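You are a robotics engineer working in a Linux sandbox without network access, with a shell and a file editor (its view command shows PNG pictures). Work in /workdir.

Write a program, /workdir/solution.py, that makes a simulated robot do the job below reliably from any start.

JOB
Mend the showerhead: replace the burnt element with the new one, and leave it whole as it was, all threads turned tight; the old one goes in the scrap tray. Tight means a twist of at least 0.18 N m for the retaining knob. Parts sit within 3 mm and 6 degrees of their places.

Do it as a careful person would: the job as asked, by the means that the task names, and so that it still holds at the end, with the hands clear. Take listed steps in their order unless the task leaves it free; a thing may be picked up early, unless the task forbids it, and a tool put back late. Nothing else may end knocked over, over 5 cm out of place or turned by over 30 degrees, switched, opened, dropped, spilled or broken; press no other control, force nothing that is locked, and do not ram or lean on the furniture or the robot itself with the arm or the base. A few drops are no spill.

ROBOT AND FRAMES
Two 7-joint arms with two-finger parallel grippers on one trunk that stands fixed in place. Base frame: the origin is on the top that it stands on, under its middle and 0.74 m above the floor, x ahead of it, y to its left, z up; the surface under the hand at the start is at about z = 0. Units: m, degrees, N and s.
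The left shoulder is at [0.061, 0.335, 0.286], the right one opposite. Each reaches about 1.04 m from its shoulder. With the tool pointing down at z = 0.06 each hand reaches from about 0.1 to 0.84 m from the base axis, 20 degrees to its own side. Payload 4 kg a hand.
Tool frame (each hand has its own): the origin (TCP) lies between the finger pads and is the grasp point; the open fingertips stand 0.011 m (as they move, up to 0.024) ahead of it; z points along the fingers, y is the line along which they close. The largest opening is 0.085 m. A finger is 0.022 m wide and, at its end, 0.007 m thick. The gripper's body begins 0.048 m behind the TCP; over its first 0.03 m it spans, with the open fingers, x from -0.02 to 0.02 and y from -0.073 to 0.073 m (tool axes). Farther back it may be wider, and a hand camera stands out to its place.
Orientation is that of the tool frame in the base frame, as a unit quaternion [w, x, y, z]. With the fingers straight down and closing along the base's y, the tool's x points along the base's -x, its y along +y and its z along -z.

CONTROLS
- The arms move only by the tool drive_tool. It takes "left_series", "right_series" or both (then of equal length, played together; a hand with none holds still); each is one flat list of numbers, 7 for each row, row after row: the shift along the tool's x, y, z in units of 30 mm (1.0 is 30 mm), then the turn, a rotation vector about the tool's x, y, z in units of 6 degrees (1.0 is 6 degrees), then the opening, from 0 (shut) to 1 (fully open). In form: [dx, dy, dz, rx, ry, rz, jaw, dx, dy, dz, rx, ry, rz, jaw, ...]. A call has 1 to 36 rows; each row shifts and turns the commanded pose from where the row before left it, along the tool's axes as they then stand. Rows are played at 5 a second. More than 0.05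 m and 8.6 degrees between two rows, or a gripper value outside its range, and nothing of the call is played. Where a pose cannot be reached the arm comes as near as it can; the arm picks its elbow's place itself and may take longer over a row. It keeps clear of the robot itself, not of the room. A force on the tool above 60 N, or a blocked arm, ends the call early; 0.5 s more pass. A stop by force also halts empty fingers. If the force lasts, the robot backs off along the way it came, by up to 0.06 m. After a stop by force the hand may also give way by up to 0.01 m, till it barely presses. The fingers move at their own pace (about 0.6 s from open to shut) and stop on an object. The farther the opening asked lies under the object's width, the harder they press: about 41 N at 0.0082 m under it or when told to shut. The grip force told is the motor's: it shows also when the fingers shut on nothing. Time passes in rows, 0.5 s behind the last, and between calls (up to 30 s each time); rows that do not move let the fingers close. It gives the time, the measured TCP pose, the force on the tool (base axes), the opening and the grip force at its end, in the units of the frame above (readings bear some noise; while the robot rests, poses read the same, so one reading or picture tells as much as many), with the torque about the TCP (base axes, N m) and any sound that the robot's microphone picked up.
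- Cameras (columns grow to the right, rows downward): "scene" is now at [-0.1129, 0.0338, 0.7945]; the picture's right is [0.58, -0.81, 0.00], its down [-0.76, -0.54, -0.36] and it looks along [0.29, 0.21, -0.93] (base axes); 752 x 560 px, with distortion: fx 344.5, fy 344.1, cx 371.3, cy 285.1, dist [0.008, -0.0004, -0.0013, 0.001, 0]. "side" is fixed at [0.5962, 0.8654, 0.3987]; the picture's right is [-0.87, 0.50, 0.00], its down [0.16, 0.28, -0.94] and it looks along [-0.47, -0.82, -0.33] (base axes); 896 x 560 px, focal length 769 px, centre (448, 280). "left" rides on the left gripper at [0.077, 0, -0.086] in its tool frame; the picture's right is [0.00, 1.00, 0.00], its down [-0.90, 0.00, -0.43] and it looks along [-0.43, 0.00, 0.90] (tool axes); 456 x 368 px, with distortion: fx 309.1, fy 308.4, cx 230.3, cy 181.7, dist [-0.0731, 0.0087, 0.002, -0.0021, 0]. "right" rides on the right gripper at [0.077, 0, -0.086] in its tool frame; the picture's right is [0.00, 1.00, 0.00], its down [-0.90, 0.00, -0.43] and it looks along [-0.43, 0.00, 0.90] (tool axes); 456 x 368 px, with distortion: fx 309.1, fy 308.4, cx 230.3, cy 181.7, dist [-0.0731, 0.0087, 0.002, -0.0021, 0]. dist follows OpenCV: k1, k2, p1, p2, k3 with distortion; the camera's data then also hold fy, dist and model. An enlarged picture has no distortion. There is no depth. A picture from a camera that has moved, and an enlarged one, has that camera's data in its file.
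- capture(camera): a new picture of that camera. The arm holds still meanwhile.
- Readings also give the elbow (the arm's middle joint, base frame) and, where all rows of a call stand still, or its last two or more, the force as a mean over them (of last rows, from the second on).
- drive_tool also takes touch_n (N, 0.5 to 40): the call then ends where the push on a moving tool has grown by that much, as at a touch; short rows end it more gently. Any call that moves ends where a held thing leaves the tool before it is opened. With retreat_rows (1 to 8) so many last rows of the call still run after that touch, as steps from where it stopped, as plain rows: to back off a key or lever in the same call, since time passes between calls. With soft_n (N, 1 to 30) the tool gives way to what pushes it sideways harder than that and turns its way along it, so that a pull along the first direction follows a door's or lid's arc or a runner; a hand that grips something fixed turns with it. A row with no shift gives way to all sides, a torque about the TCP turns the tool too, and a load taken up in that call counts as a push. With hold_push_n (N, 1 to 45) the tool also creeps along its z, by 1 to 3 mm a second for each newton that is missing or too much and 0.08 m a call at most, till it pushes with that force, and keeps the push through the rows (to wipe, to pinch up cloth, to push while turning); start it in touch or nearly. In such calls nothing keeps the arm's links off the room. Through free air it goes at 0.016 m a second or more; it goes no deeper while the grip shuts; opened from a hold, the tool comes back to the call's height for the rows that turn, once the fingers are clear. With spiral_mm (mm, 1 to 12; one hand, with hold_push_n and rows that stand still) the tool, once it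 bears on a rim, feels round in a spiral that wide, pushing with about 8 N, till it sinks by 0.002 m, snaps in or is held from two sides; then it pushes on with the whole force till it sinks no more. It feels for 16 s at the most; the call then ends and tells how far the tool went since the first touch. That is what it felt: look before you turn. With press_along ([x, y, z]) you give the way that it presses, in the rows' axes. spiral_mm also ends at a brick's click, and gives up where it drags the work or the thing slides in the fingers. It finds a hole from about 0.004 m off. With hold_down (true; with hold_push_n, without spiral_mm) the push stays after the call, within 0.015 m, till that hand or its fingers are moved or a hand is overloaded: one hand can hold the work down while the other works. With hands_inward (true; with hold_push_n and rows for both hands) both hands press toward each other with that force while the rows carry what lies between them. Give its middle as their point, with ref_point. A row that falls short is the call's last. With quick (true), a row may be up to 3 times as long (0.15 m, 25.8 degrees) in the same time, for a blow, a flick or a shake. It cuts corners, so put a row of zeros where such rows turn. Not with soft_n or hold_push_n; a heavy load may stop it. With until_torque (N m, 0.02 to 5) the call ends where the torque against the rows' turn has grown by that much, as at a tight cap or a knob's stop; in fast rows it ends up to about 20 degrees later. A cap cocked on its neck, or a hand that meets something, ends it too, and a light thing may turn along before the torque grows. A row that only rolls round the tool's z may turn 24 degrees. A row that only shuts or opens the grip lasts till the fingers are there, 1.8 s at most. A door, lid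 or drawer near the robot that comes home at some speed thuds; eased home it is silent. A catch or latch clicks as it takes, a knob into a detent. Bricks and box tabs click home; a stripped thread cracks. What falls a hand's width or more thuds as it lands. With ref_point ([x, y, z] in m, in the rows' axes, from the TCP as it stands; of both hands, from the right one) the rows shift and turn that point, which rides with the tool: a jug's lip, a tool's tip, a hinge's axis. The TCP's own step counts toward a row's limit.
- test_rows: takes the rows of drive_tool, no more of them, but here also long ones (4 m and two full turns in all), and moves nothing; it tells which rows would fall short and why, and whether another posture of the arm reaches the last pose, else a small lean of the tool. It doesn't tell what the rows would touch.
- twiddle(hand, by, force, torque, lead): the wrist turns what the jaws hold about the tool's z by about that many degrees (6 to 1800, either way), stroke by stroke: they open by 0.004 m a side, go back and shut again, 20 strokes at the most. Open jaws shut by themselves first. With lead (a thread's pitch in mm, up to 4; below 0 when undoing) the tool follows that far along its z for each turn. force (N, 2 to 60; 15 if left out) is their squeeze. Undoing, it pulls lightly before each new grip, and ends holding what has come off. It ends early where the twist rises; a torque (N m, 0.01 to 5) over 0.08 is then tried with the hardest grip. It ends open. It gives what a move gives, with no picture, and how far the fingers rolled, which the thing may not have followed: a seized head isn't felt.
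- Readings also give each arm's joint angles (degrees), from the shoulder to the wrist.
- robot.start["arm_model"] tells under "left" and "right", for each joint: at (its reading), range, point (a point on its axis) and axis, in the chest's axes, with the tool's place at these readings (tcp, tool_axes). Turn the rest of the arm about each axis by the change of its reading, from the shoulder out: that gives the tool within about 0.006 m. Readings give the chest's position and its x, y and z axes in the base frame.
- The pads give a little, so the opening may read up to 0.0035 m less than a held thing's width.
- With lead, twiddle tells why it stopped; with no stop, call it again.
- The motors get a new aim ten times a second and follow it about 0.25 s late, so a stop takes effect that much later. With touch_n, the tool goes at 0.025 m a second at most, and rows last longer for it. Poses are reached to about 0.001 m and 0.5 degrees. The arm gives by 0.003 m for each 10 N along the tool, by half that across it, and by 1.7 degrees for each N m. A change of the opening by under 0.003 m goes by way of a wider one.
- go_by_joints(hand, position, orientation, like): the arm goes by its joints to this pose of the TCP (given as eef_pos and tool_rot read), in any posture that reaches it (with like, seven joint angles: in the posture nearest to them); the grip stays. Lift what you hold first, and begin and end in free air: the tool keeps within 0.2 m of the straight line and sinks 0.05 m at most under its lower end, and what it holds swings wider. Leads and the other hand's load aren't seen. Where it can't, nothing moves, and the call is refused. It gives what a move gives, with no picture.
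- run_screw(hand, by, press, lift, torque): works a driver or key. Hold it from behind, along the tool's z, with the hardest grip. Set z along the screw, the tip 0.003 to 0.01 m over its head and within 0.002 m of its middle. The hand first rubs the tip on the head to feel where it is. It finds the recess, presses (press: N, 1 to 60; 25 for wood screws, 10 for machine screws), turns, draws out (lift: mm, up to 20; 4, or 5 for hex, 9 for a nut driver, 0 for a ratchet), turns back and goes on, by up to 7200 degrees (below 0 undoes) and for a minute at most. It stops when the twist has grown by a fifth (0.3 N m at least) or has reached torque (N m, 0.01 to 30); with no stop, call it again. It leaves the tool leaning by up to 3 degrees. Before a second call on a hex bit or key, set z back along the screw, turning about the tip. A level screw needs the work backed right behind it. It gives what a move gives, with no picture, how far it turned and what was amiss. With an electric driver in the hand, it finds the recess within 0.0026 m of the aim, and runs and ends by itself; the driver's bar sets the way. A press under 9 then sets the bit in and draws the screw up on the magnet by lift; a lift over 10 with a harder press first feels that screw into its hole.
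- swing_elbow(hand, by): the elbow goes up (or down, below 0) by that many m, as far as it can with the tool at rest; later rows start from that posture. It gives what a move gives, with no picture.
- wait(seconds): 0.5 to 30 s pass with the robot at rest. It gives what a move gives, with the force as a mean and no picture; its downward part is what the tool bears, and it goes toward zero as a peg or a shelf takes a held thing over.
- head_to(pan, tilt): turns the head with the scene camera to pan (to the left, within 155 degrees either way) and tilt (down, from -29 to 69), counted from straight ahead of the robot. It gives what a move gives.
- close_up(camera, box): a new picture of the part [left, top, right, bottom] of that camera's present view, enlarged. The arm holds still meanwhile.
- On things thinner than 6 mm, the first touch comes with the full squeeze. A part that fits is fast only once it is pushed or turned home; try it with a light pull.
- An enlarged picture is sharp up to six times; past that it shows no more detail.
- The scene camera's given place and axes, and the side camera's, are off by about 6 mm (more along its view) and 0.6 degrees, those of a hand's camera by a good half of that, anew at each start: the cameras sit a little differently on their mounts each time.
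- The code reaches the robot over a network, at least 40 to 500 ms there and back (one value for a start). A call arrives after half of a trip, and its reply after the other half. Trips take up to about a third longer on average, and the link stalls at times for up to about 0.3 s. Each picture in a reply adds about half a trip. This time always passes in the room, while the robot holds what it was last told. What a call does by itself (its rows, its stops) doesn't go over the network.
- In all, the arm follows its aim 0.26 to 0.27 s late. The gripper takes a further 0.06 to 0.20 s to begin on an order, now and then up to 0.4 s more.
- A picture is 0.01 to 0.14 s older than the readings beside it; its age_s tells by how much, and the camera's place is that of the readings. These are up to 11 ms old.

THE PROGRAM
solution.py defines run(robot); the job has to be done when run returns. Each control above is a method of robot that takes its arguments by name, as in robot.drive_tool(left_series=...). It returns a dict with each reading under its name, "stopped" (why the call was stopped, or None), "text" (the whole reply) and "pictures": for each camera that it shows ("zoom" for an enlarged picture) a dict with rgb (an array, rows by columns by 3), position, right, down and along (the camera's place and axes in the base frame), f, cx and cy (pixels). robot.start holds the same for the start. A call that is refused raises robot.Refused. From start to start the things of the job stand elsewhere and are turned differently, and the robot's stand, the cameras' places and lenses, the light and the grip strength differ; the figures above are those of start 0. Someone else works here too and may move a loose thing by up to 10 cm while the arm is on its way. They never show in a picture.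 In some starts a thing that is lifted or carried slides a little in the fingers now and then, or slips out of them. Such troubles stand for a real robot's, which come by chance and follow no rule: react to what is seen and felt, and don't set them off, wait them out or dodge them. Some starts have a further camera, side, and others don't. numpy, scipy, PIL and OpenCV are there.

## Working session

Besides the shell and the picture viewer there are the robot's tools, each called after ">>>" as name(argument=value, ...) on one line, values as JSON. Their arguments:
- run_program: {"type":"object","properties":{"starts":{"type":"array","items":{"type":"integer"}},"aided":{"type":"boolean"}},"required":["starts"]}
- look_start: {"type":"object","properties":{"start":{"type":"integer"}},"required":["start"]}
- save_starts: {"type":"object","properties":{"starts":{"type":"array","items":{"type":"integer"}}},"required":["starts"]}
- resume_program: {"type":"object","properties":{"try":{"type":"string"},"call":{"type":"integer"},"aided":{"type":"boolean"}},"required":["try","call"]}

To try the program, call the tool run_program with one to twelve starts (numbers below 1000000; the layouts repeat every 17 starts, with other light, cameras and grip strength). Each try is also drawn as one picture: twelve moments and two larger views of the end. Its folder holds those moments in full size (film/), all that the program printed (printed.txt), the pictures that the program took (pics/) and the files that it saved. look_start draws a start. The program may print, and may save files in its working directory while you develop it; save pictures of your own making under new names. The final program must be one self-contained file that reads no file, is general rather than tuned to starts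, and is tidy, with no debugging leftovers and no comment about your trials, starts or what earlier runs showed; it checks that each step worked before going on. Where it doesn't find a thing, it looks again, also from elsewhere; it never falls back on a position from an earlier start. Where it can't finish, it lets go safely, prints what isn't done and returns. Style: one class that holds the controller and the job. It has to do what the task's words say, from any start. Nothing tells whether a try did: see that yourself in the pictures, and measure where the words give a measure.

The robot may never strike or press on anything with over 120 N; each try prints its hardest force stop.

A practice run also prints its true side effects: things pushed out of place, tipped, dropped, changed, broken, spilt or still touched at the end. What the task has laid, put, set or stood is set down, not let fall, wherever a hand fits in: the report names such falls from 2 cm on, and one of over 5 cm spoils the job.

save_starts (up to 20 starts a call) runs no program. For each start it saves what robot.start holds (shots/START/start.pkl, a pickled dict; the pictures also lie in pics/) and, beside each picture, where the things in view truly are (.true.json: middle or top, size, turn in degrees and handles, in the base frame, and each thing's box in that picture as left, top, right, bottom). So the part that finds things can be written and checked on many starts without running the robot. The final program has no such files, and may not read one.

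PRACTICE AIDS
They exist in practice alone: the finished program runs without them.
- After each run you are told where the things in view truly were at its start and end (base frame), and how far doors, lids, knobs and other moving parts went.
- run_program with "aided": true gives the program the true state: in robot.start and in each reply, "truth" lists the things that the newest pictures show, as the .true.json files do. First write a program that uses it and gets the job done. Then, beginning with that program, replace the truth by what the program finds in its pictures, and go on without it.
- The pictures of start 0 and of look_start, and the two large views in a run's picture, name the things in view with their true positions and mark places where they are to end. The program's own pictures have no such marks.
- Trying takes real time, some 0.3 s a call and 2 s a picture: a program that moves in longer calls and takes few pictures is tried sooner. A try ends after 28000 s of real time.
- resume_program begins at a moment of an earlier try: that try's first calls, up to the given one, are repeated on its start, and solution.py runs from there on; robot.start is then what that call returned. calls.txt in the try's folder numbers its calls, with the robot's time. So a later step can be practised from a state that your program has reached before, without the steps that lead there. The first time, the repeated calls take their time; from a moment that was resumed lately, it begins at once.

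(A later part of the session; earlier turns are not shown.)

>>> run_program(starts=[1,2,3,4,5,6,7,8], aided=true)

```text
start 1: the program ran to its end; ended at 183 s after 105 calls; force stops 0; side effects: shower spares tipped; shower element is still touched; picture: runs/031_start1/film.png
truly, at the start (base frame, m): shower body middle [0.279, -0.052, 0.064], turned -150.0 degrees; spray rose middle [0.248, -0.07, 0.091], turned -150.0 degrees; new element middle [0.162, 0.221, 0.026], turned -37.0 degrees; retaining knob middle [0.248, -0.07, 0.125], turned -150.0 degrees; shower scrap top [0.188, -0.278, 0.004], turned -89.0 degrees; small yellow t-shirt middle [0.374, -0.403, 0.021]; leaflet middle [0.58, -0.007, 0.133], turned -90.0 degrees; green lead middle [0.412, -0.554, 0.002]; green plug middle [0.298, -0.535, 0.006], turned -77.0 degrees; scrap tray middle [0.188, -0.278, 0.011], turned -89.0 degrees; blue plug middle [0.348, -0.593, 0.006], turned -75.0 degrees; green plug middle [0.298, -0.573, 0.006], turned -79.0 degrees; blue lead middle [0.462, -0.612, 0.002]; blue plug middle [0.348, -0.631, 0.006], turned 86.0 degrees; white plug middle [0.298, -0.65, 0.006], turned 89.0 degrees; small orange t-shirt middle [0.379, 0.28, 0.023]
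truly, at the end (base frame, m): shower body middle [0.279, -0.052, 0.064], turned -151.0 degrees; spray rose middle [0.247, -0.07, 0.091], turned -151.0 degrees; new element middle [0.365, 0.112, 0.203], turned -110.0 degrees; retaining knob middle [0.247, -0.07, 0.125], turned -151.0 degrees; shower scrap top [0.188, -0.278, 0.004], turned -89.0 degrees; spares tray middle [0.377, 0.228, 0.032], turned -99.0 degrees; small orange t-shirt middle [0.381, 0.283, 0.019]; leaflet middle [0.601, -0.011, 0.133], turned -94.0 degrees; yellow plug middle [0.298, 0.549, 0.006], turned -80.0 degrees; yellow plug middle [0.298, 0.511, 0.006], turned 69.0 degrees; black plug middle [0.348, 0.491, 0.006], turned -70.0 degrees; yellow lead middle [0.412, 0.53, 0.002]; black plug middle [0.348, 0.453, 0.006], turned -75.0 degrees; red plug middle [0.298, 0.433, 0.006], turned -84.0 degrees; black lead middle [0.462, 0.472, 0.002]; red plug middle [0.298, 0.395, 0.006], turned 55.0 degrees
73 Trouble: the right arm was stopped: stopped in row 1 (right hand): the held thing left the tool; the commanded pose is now the measured one.
86 Trouble: the right arm was stopped: stopped in row 6 (right hand): the held thing left the tool; the commanded pose is now the measured one.
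94 Trouble: the right arm was stopped: stopped in row 4 (right hand): the held thing left the tool; the commanded pose is now the measured one.
100 Trouble: the right arm was stopped: stopped in row 8 (right hand): the held thing left the tool; the commanded pose is now the measured one.
101 Trouble: the right arm was stopped: stopped in row 8 (right hand): the held thing left the tool; the commanded pose is now the measured one.
CRASH solution.py", line 2053, in call
    if s.held[hand] and not s.holds(hand, s.held[hand].name): s.note('LOST', hand, s.held[hand].name, r[hand + '_width'])
                                                                                                      ~^^^^^^^^^^^^^^^^^
KeyError: 'right_width'

start 2: the program ran to its end; ended at 356 s after 194 calls; force stops 0; side effects: none; picture: runs/031_start2/film.png
truly, at the start (base frame, m): shower body middle [0.255, -0.097, 0.064], turned -146.0 degrees; spray rose middle [0.226, -0.117, 0.091], turned -146.0 degrees; new element middle [0.204, 0.25, 0.022], turned 43.0 degrees; retaining knob middle [0.226, -0.117, 0.125], turned -146.0 degrees; shower scrap top [0.211, -0.294, 0.004], turned -102.0 degrees; small yellow t-shirt middle [0.374, -0.453, 0.021]; green lead middle [0.412, -0.604, 0.002]; leaflet middle [0.563, -0.154, 0.133], turned -89.0 degrees; blue lead middle [0.462, -0.662, 0.002]; blue plug middle [0.348, -0.643, 0.006], turned -75.0 degrees; green plug middle [0.298, -0.585, 0.006], turned -77.0 degrees; green plug middle [0.298, -0.623, 0.006], turned -79.0 degrees; blue plug middle [0.348, -0.681, 0.006], turned 86.0 degrees; small orange t-shirt middle [0.379, 0.23, 0.023]; maize cup middle [0.88, 0.08, 0.168], turned 0.0 degrees; white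 plug middle [0.298, -0.7, 0.006], turned 89.0 degrees
truly, at the end (base frame, m): shower body middle [0.255, -0.097, 0.064], turned -146.0 degrees; spray rose middle [0.226, -0.117, 0.091], turned -146.0 degrees; new element middle [0.195, 0.299, 0.016], turned 55.0 degrees; retaining knob middle [0.226, -0.117, 0.125], turned -146.0 degrees; shower scrap top [0.211, -0.294, 0.004], turned -102.0 degrees; red plug middle [0.298, 0.345, 0.006], turned 55.0 degrees; red plug middle [0.298, 0.383, 0.006], turned -84.0 degrees; spares tray middle [0.202, 0.118, 0.011], turned -91.0 degrees; black plug middle [0.348, 0.403, 0.006], turned -75.0 degrees; small orange t-shirt middle [0.379, 0.23, 0.023]; yellow plug middle [0.298, 0.461, 0.006], turned 69.0 degrees; black plug middle [0.348, 0.441, 0.006], turned -70.0 degrees; yellow plug middle [0.298, 0.499, 0.006], turned -80.0 degrees; red lead middle [0.413, 0.364, 0.002]; yellow lead middle [0.412, 0.48, 0.002]; black lead middle [0.462, 0.422, 0.002]
END 1 of 11

start 3: the program ran to its end; ended at 270 s after 171 calls; force stops 0; side effects: none; picture: runs/031_start3/film.png
truly, at the start (base frame, m): shower body middle [0.209, 0.107, 0.064], turned -164.0 degrees; spray rose middle [0.175, 0.098, 0.091], turned -164.0 degrees; new element middle [0.217, 0.225, 0.022], turned 133.0 degrees; retaining knob middle [0.175, 0.098, 0.125], turned -164.0 degrees; shower scrap top [0.257, -0.089, 0.004], turned -106.0 degrees; leaflet middle [0.592, 0.078, 0.133], turned -72.0 degrees; small orange t-shirt middle [0.429, 0.43, 0.023]; scrap tray middle [0.257, -0.089, 0.011], turned -106.0 degrees; red plug middle [0.348, 0.545, 0.006], turned 55.0 degrees; red plug middle [0.348, 0.583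, 0.006], turned -84.0 degrees; red lead middle [0.463, 0.564, 0.002]; black plug middle [0.398, 0.603, 0.006], turned -75.0 degrees; spares tray middle [0.249, 0.356, 0.011], turned -101.0 degrees; black plug middle [0.398, 0.641, 0.006], turned -70.0 degrees; small yellow t-shirt middle [0.424, -0.253, 0.021]; yellow plug middle [0.348, 0.661, 0.006], turned 69.0 degrees
truly, at the end (base frame, m): shower body middle [0.209, 0.107, 0.064], turned -164.0 degrees; spray rose middle [0.175, 0.098, 0.091], turned -164.0 degrees; new element middle [0.238, 0.251, 0.022], turned 5.0 degrees; retaining knob middle [0.175, 0.098, 0.125], turned -164.0 degrees; shower scrap top [0.257, -0.089, 0.004], turned -106.0 degrees; spares tray middle [0.249, 0.356, 0.011], turned -101.0 degrees; small orange t-shirt middle [0.429, 0.43, 0.023]; red plug middle [0.348, 0.583, 0.006], turned -84.0 degrees; black plug middle [0.398, 0.603, 0.006], turned -75.0 degrees; black plug middle [0.398, 0.641, 0.006], turned -70.0 degrees; yellow plug middle [0.348, 0.661, 0.006], turned 69.0 degrees; red lead middle [0.463, 0.564, 0.002]; yellow lead middle [0.462, 0.68, 0.002]; black lead middle [0.512, 0.622, 0.002]; scrap tray middle [0.257, -0.089, 0.011], turned -106.0 degrees; leaflet middle [0.592, 0.078, 0.133], turned -72.0 degrees
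END 1 of 11

start 4: the program ran to its end; ended at 441 s after 357 calls; force stops 0; side effects: none; picture: runs/031_start4/film.png
truly, at the start (base frame, m): shower body middle [0.313, -0.088, 0.064], turned -155.0 degrees; spray rose middle [0.28, -0.103, 0.091], turned -155.0 degrees; new element middle [0.237, 0.16, 0.026], turned -145.0 degrees; retaining knob middle [0.28, -0.103, 0.125], turned -155.0 degrees; shower scrap top [0.227, -0.286, 0.004], turned -96.0 degrees; small yellow t-shirt middle [0.374, -0.453, 0.021]; leaflet middle [0.576, -0.139, 0.133], turned -93.0 degrees; small orange t-shirt middle [0.379, 0.23, 0.023]; green lead middle [0.412, -0.604, 0.002]; blue lead middle [0.462, -0.662, 0.002]; blue plug middle [0.348, -0.643, 0.006], turned -75.0 degrees; green plug middle [0.298, -0.585, 0.006], turned -77.0 degrees; green plug middle [0.298, -0.623, 0.006], turned -79.0 degrees; blue plug middle [0.348, -0.681, 0.006], turned 86.0 degrees; spares tray middle [0.204, 0.119, 0.011], turned -87.0 degrees; white plug middle [0.298, -0.7, 0.006], turned 89.0 degrees
truly, at the end (base frame, m): shower body middle [0.313, -0.088, 0.064], turned -155.0 degrees; spray rose middle [0.28, -0.103, 0.091], turned -155.0 degrees; new element middle [0.348, 0.052, 0.016], turned 130.0 degrees; retaining knob middle [0.28, -0.103, 0.125], turned -155.0 degrees; shower scrap top [0.227, -0.286, 0.004], turned -96.0 degrees; green plug middle [0.298, -0.585, 0.006], turned -77.0 degrees; small yellow t-shirt middle [0.374, -0.453, 0.021]; green plug middle [0.298, -0.623, 0.006], turned -79.0 degrees; blue plug middle [0.348, -0.643, 0.006], turned -75.0 degrees; green lead middle [0.412, -0.604, 0.002]; blue plug middle [0.348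, -0.681, 0.006], turned 86.0 degrees; white plug middle [0.298, -0.7, 0.006], turned 89.0 degrees; blue lead middle [0.462, -0.662, 0.002]; spares tray middle [0.192, 0.125, 0.011], turned -87.0 degrees; scrap tray middle [0.227, -0.286, 0.011], turned -96.0 degrees; small orange t-shirt middle [0.379, 0.23, 0.023]
63 Trouble: the fingers missed the new element.
124 Trouble: the right arm was stopped: stopped in row 5 (right hand): the held thing left the tool; the commanded pose is now the measured one.
201 Trouble: the new element could not be found.
279 Trouble: the new element could not be found.
357 Trouble: the new element could not be found.
CRASH "solution.py", line 2196, in topple
    s.fetch(hand, name)
    ~~~~~~~^^^^^^^^^^^^
  File "solution.py", line 1522, in fetch
    upright = self.reach_for(hand, name, [0.0])
  File "solution.py", line 1480, in reach_for
    foot = self.loose[name]
           ~~~~~~~~~~^^^^^^
KeyError: 'new element'

start 5: the program ran to its end; ended at 287 s after 162 calls; force stops 0; side effects: none; picture: runs/031_start5/film.png
truly, at the start (base frame, m): shower body middle [0.15, 0.158, 0.064], turned 157.0 degrees; spray rose middle [0.117, 0.172, 0.091], turned 157.0 degrees; new element middle [0.266, 0.512, 0.022], turned -116.0 degrees; retaining knob middle [0.117, 0.172, 0.125], turned 157.0 degrees; shower scrap top [0.245, -0.078, 0.004], turned -91.0 degrees; small orange t-shirt middle [0.429, 0.48, 0.023]; red lead middle [0.463, 0.614, 0.002]; red plug middle [0.348, 0.595, 0.006], turned 55.0 degrees; black plug middle [0.398, 0.653, 0.006], turned -75.0 degrees; red plug middle [0.348, 0.633, 0.006], turned -84.0 degrees; black lead middle [0.512, 0.672, 0.002]; black plug middle [0.398,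 0.691, 0.006], turned -70.0 degrees; leaflet middle [0.655, 0.089, 0.133], turned -90.0 degrees; scrap tray middle [0.245, -0.078, 0.011], turned -91.0 degrees; yellow lead middle [0.462, 0.73, 0.002]; yellow plug middle [0.348, 0.711, 0.006], turned 69.0 degrees
truly, at the end (base frame, m): shower body middle [0.15, 0.158, 0.064], turned 157.0 degrees; spray rose middle [0.117, 0.172, 0.091], turned 157.0 degrees; new element middle [0.276, 0.542, 0.022], turned -119.0 degrees; retaining knob middle [0.117, 0.172, 0.125], turned 157.0 degrees; shower scrap top [0.245, -0.078, 0.004], turned -91.0 degrees; red plug middle [0.348, 0.595, 0.006], turned 55.0 degrees; red plug middle [0.348, 0.633, 0.006], turned -84.0 degrees; small orange t-shirt middle [0.429, 0.48, 0.023]; black plug middle [0.398, 0.653, 0.006], turned -75.0 degrees; spares tray middle [0.25, 0.37, 0.011], turned -90.0 degrees; yellow plug middle [0.348, 0.711, 0.006], turned 69.0 degrees; black plug middle [0.398, 0.691, 0.006], turned -70.0 degrees; red lead middle [0.463, 0.614, 0.002]; yellow plug middle [0.348, 0.749, 0.006], turned -80.0 degrees; yellow lead middle [0.462, 0.73, 0.002]; black lead middle [0.512, 0.672, 0.002]
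END 1 of 11

start 6: the program ran to its end; ended at 324 s after 171 calls; force stops 0; side effects: none; picture: runs/031_start6/film.png
truly, at the start (base frame, m): shower body middle [0.182, 0.018, 0.064], turned -161.0 degrees; spray rose middle [0.148, 0.007, 0.091], turned -161.0 degrees; new element middle [0.056, 0.24, 0.022], turned 126.0 degrees; retaining knob middle [0.148, 0.007, 0.125], turned -161.0 degrees; shower scrap top [0.211, -0.191, 0.004], turned -94.0 degrees; leaflet middle [0.538, -0.034, 0.133], turned -89.0 degrees; small orange t-shirt middle [0.379, 0.33, 0.023]; spares tray middle [0.219, 0.229, 0.011], turned -84.0 degrees; scrap tray middle [0.211, -0.191, 0.011], turned -94.0 degrees; red plug middle [0.298, 0.445, 0.006], turned 55.0 degrees; red lead middle [0.413, 0.464, 0.002]; small yellow t-shirt middle [0.374, -0.353, 0.021]; red plug middle [0.298, 0.483, 0.006], turned -84.0 degrees; black plug middle [0.348, 0.503, 0.006], turned -75.0 degrees
truly, at the end (base frame, m): shower body middle [0.182, 0.018, 0.064], turned -161.0 degrees; spray rose middle [0.148, 0.007, 0.091], turned -161.0 degrees; new element middle [0.051, 0.233, 0.016], turned 179.0 degrees; retaining knob middle [0.148, 0.007, 0.125], turned -161.0 degrees; shower scrap top [0.211, -0.191, 0.004], turned -94.0 degrees; blue plug middle [0.348, -0.543, 0.006], turned -75.0 degrees; blue plug middle [0.348, -0.581, 0.006], turned 86.0 degrees; green plug middle [0.298, -0.523, 0.006], turned -79.0 degrees; white plug middle [0.298, -0.6, 0.006], turned 89.0 degrees; green plug middle [0.298, -0.485, 0.006], turned -77.0 degrees; green lead middle [0.412, -0.504, 0.002]; blue lead middle [0.462, -0.562, 0.002]; small yellow t-shirt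 middle [0.374, -0.353, 0.021]; spares tray middle [0.219, 0.229, 0.011], turned -84.0 degrees
END 1 of 11

start 7: the program ran to its end; ended at 321 s after 202 calls; force stops 0; side effects: none; picture: runs/031_start7/film.png
truly, at the start (base frame, m): shower body middle [0.232, -0.089, 0.064], turned -133.0 degrees; spray rose middle [0.208, -0.115, 0.091], turned -133.0 degrees; new element middle [0.203, 0.141, 0.026], turned 161.0 degrees; retaining knob middle [0.208, -0.115, 0.125], turned -133.0 degrees; shower scrap top [0.226, -0.293, 0.004], turned -84.0 degrees; leaflet middle [0.603, -0.088, 0.133], turned -88.0 degrees; small yellow t-shirt middle [0.374, -0.453, 0.021]; green plug middle [0.298, -0.585, 0.006], turned -77.0 degrees; green lead middle [0.412, -0.604, 0.002]; green plug middle [0.298, -0.623, 0.006], turned -79.0 degrees; blue plug middle [0.348, -0.643, 0.006], turned -75.0 degrees; blue plug middle [0.348, -0.681, 0.006], turned 86.0 degrees; blue lead middle [0.462, -0.662, 0.002]; scrap tray middle [0.226, -0.293, 0.011], turned -84.0 degrees; white plug middle [0.298, -0.7, 0.006], turned 89.0 degrees; small orange t-shirt middle [0.379, 0.23, 0.023]
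truly, at the end (base frame, m): shower body middle [0.232, -0.089, 0.064], turned -133.0 degrees; spray rose middle [0.208, -0.115, 0.091], turned -133.0 degrees; new element middle [0.216, 0.164, 0.026], turned -162.0 degrees; retaining knob middle [0.208, -0.115, 0.125], turned -133.0 degrees; shower scrap top [0.226, -0.293, 0.004], turned -84.0 degrees; yellow plug middle [0.298, 0.499, 0.006], turned -80.0 degrees; yellow plug middle [0.298, 0.461, 0.006], turned 69.0 degrees; black plug middle [0.348, 0.441, 0.006], turned -70.0 degrees; yellow lead middle [0.412, 0.48, 0.002]; black plug middle [0.348, 0.403, 0.006], turned -75.0 degrees; red plug middle [0.298, 0.383, 0.006], turned -84.0 degrees; black lead middle [0.462, 0.422, 0.002]; small orange t-shirt middle [0.379, 0.23, 0.023]; red lead middle [0.413, 0.364, 0.002]; red plug middle [0.298, 0.345, 0.006], turned 55.0 degrees; spares tray middle [0.191, 0.122, 0.011], turned -66.0 degrees
END 1 of 11

start 8: the program ran to its end; ended at 300 s after 179 calls; force stops 0; side effects: none; picture: runs/031_start8/film.png
truly, at the start (base frame, m): shower body middle [0.226, 0.009, 0.064], turned 147.0 degrees; spray rose middle [0.196, 0.029, 0.091], turned 147.0 degrees; new element middle [0.158, 0.154, 0.022], turned 157.0 degrees; retaining knob middle [0.196, 0.029, 0.125], turned 147.0 degrees; shower scrap top [0.255, -0.2, 0.004], turned -97.0 degrees; small orange t-shirt middle [0.429, 0.33, 0.023]; small yellow t-shirt middle [0.424, -0.353, 0.021]; leaflet middle [0.643, -0.044, 0.133], turned -95.0 degrees; scrap tray middle [0.255, -0.2, 0.011], turned -97.0 degrees; red lead middle [0.463, 0.464, 0.002]; spares tray middle [0.267, 0.231, 0.011], turned -88.0 degrees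; red plug middle [0.348, 0.445, 0.006], turned 55.0 degrees; black plug middle [0.398, 0.503, 0.006], turned -75.0 degrees; red plug middle [0.348, 0.483, 0.006], turned -84.0 degrees; black lead middle [0.512, 0.522, 0.002]; black plug middle [0.398, 0.541, 0.006], turned -70.0 degrees
truly, at the end (base frame, m): shower body middle [0.226, 0.009, 0.064], turned 147.0 degrees; spray rose middle [0.196, 0.029, 0.091], turned 147.0 degrees; new element middle [0.177, 0.18, 0.022], turned -4.0 degrees; retaining knob middle [0.196, 0.029, 0.125], turned 147.0 degrees; shower scrap top [0.255, -0.2, 0.004], turned -97.0 degrees; red plug middle [0.348, 0.483, 0.006], turned -84.0 degrees; red plug middle [0.348, 0.445, 0.006], turned 55.0 degrees; red lead middle [0.463, 0.464, 0.002]; spares tray middle [0.267, 0.231, 0.011], turned -88.0 degrees; small orange t-shirt middle [0.429, 0.33, 0.023]
END 1 of 11
```

```bash
cd /workdir && cut -c1-220 runs/031_start1/log.txt | tail -50; echo; cut -c1-220 runs/031_start4/log.txt | head -70
```

```text
 99  169.5  held new element [23.2 -1.  -4.7] -147.1 err [-1.3  0.9 44.1]
100  172.4 STOP stopped in row 8 (right hand): the held thing left the tool; the commanded pose is now the measured one [[0.3401, 0.5604, 0.3002], [0.3477, 0.1004, 0.0619]]
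100  172.4 TROUBLE the right arm was stopped: stopped in row 8 (right hand): the held thing left the tool; the commanded pose is now the measured one
101  174.7 STOP stopped in row 8 (right hand): the held thing left the tool; the commanded pose is now the measured one [[0.3401, 0.5604, 0.3002], [0.347, 0.1016, 0.1256]]
101  174.7 TROUBLE the right arm was stopped: stopped in row 8 (right hand): the held thing left the tool; the commanded pose is now the measured one
103  181.2 LOST right new element 0.0272
104  182.5 LOST right new element 0.0272
105  182.5 CRASH Traceback (most recent call last):
  File "solution.py", line 2221, in run
    s.mend()
    ~~~~~~^^
  File "solution.py", line 2142, in mend
    if not s.do_step(steps[s.step][1]): break
           ~~~~~~~~~^^^^^^^^^^^^^^^^^^
  File "solution.py", line 2213, in do_step
    s.flip(name)
    ~~~~~~^^^^^^
  File "solution.py", line 2192, in flip
    if not s.do_step(lambda: None): return
           ~~~~~~~~~^^^^^^^^^^^^^^
  File "solution.py", line 2206, in do_step
    r = super().do_step(action)
  File "solution.py", line 2004, in do_step
    if self.attempt(self.get_ready) and self.attempt(action):
       ~~~~~~~~~~~~^^^^^^^^^^^^^^^^
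  File "solution.py", line 2131, in attempt
    action(); return True
    ~~~~~~^^
  File "solution.py", line 2000, in get_ready
    self.stand_up(name)
    ~~~~~~~~~~~~~^^^^^^
  File "solution.py", line 1623, in stand_up
    self.park(hand, taker=hand)
    ~~~~~~~~~^^^^^^^^^^^^^^^^^^
  File "solution.py", line 1571, in park
    and self.is_bare(hand, place, PARTS[name].radius + 0.005)
        ~~~~~~~~~~~~^^^^^^^^^^^^^^^^^^^^^^^^^^^^^^^^^^^^^^^^^
  File "solution.py", line 2125, in is_bare
    r = super().is_bare(*a)
  File "solution.py", line 1380, in is_bare
    taken = self.strange_cells(self.capture(hand)) & (distance < radius + 0.03)
                               ~~~~~~~~~~~~^^^^^^
  File "solution.py", line 721, in capture
    return self.make_view(hand, self.call("capture", camera=hand)["pictures"][hand])
                                ~~~~~~~~~^^^^^^^^^^^^^^^^^^^^^^^^
  File "solution.py", line 2053, in call
    if s.held[hand] and not s.holds(hand, s.held[hand].name): s.note('LOST', hand, s.held[hand].name, r[hand + '_width'])
                                                                                                      ~^^^^^^^^^^^^^^^^^
KeyError: 'right_width'


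  0    0.0 STEP 0 find the showerhead, the new element and the scrap tray None
 28   36.5  find knob [ 282.8 -101.4  116.3] 0.81 74
 28   36.5  see rose [ 282.8 -101.4   66.5] moved [0.1 0.  0.5] 0.73 113 err [2.8 1.6 0.5]
 28   36.5  find knob [282.9 -99.3 116.1] 0.78 38
 28   36.5  see rose [ 289.  -111.9   66.6] moved [  6.1 -12.6   0.6] 0.63 62 err [ 9.  -8.9  0.6]
 28   36.5  find knob [ 284.5 -102.2  121.7] 0.85 73
 28   36.5  see rose [ 283.2 -102.    68.5] moved [-1.3  0.2  2.5] 0.81 108 err [3.2 1.  2.5]
 28   36.5  find knob [ 283.5 -103.1  121.7] 0.86 71
 28   36.5  see rose [ 283.5 -102.8   68.4] moved [0.  0.3 2.4] 0.94 77 err [3.5 0.2 2.4]
 28   36.5  find new element [236.  162.1  -3.2] 0.81 83
 28   36.5  find new element [240.1 161.8   7.8] 0.9 74
 28   36.5  find new element [ 509.7 -315.3   -3.7] 0.55 84
 28   36.5  find new element [241.  163.4   2.9] 0.85 82
 28   36.5  plan left (3.16, 0.1, 25.0, -7, array([-19., 221.]))
 28   36.5  plan right (3.25, 0.0, 25.0, 349, array([157., 397.]))
 31   43.2  see rose [ 282.6 -102.1   68.5] moved [-1.   0.7  2.5] 0.78 104 err [2.6 0.9 2.5]
 45   56.4  mount right 4 [ 0.2  0.8  3.6 -3.8  0.8 -1.4]
 48   60.0  see rose [ 280.  -103.4   66. ] moved [-2.5 -1.3  0. ] 0.79 96 err [ 0.  -0.4  0. ]
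 51   62.9 PIC near new element | right | [0.0, 0.0, 1.0] | ([0.237, 0.16, 0.026], 0, -145.0)
 54   67.2 PIC near new element | right | [0.0, 0.0, 1.0] | ([0.237, 0.16, 0.026], 0, -145.0)
 57   69.7 PIC far new element | right | [0.0, 0.0, 1.0] | ([0.237, 0.16, 0.026], 0, -145.0)
 63   81.4 TROUBLE the fingers missed the new element
 67   87.4 PIC near new element | right | [0.0, 0.0, 1.0] | ([0.176, 0.132, 0.026], 0, -148.0)
 70   91.7 PIC near new element | right | [0.0, 0.0, 1.0] | ([0.176, 0.132, 0.026], 0, -148.0)
 73   94.2 PIC far new element | right | [0.0, 0.0, 1.0] | ([0.176, 0.132, 0.026], 0, -148.0)
 78  103.6  graspat right new element [176. 132.  32. 255.   0.] short 0.0 0.0314 [-0.8, -0.2, 0.7]
 83  112.1  held new element [  0.5   0.2 -13.7] 180.0 err [ 1.  -1.  44.5]
 85  117.7  lower [ 394.5 -179.9   30.3] [184.1   0. ] -0.1 [-0.5, 0.0, 1.1]
 86  118.9  letgo new element [ 394.9 -179.9   43.9]
 89  121.7 PIC near new element | right | [-0.0, -0.0, 1.0] | ([0.395, -0.18, 0.022], 0, 141.0)
 92  126.0 PIC near new element | right | [-0.0, -0.0, 1.0] | ([0.395, -0.18, 0.022], 0, 141.0)
 95  128.5 PIC far new element | right | [-0.0, -0.0, 1.0] | ([0.395, -0.18, 0.022], 0, 141.0)
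100  140.4  graspat right new element [ 392.7 -191.8   30.   259.1   50. ] short -0.0 0.0314 [0.2, -0.3, 0.2]
105  152.2  held new element [17.8  0.3  1.1] -130.0 err [20.9  6.5 20.8]
107  157.9  lower [343.5  43.1  28.3] [198.4 -40. ] -0.6 [-0.5, 0.2, 0.8]
108  159.1  letgo new element [355.6  46.8  15.5]
111  162.3 PIC near new element | right | [0.949, 0.315, -0.0] | ([0.335, 0.04, 0.016], 90, 108.0)
114  166.6 PIC near new element | right | [0.949, 0.315, -0.0] | ([0.335, 0.04, 0.016], 90, 108.0)
117  169.1 PIC far new element | right | [0.949, 0.315, -0.0] | ([0.335, 0.04, 0.016], 90, 108.0)
122  187.2  graspat right new element [327.4  37.5  28.  198.4  50. ] short -0.0 0.0318 [-0.4, 0.6, 0.0]
124  194.6 STOP stopped in row 5 (right hand): the held thing left the tool; the commanded pose is now the measured one [[0.3401, 0.5597, 0.3], [0.3264, 0.036, 0.2634]]
124  194.6 LOST right new element 0.0001
124  194.6 TROUBLE the right arm was stopped: stopped in row 5 (right hand): the held thing left the tool; the commanded pose is now the measured one
125  196.2  letgo new element [354.3  45.3 250.7]
128  203.5  see rose [ 279.9 -103.6   66. ] moved [-0.1 -0.3  0. ] 0.8 109 err [-0.1 -0.6  0. ]
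129  203.5  NOTONROD new element 0.0 0  
132  206.4  see rose [ 280.3 -103.4   66. ] moved [ 0.4  0.2 -0. ] 0.8 109 err [ 0.3 -0.4 -0. ]
133  206.4  NOTONROD new element 0.0 0  
136  210.8  see rose [ 280.  -103.9   65.8] moved [-0.3 -0.5 -0.2] 0.79 108 err [ 0.  -0.9 -0.2]
137  210.8  NOTONROD new element 0.0 0  
153  225.1  find new element [ 504.  -308.2    8. ] 0.56 74
156  227.7  find new element [ 506.9 -313.6   -3.7] 0.53 84
201  275.5 TROUBLE the new element could not be found
206  285.0  see rose [ 279.8 -103.4   65.5] moved [-0.2  0.5 -0.5] 0.79 107 err [-0.2 -0.4 -0.5]
207  285.0  NOTONROD new element 0.0 0  
210  288.0  see rose [ 279.9 -103.5   65.9] moved [ 0.2 -0.1 -0.1] 0.8 108 err [-0.1 -0.5 -0.1]
211  288.0  NOTONROD new element 0.0 0  
214  292.4  see rose [ 280.2 -103.9   66. ] moved [ 0.3 -0.4 -0. ] 0.79 109 err [ 0.2 -0.9 -0. ]
215  292.4  NOTONROD new element 0.0 0  
231  307.4  find new element [ 504.1 -308.9    8.2] 0.58 74
234  309.9  find new element [ 506.4 -313.9   -3.8] 0.54 84
279  357.9 TROUBLE the new element could not be found
284  367.3  see rose [ 280.1 -103.5   66. ] moved [-0.1  0.3  0. ] 0.81 109 err [ 0.1 -0.5  0. ]
285  367.3  NOTONROD new element 0.0 0  
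288  370.4  see rose [ 279.9 -103.3   66.1] moved [-0.2  0.2  0.1] 0.79 110 err [-0.1 -0.3  0.1]
289  370.4  NOTONROD new element 0.0 0  
292  374.8  see rose [ 280.2 -103.6   66.1] moved [ 0.3 -0.2  0.1] 0.78 110 err [ 0.2 -0.6  0.1]
293  374.8  NOTONROD new element 0.0 0  
309  389.8  find new element [ 505.3 -307.     8.3] 0.56 74
312  392.5  find new element [ 505.4 -311.6    2.1] 0.54 84
```

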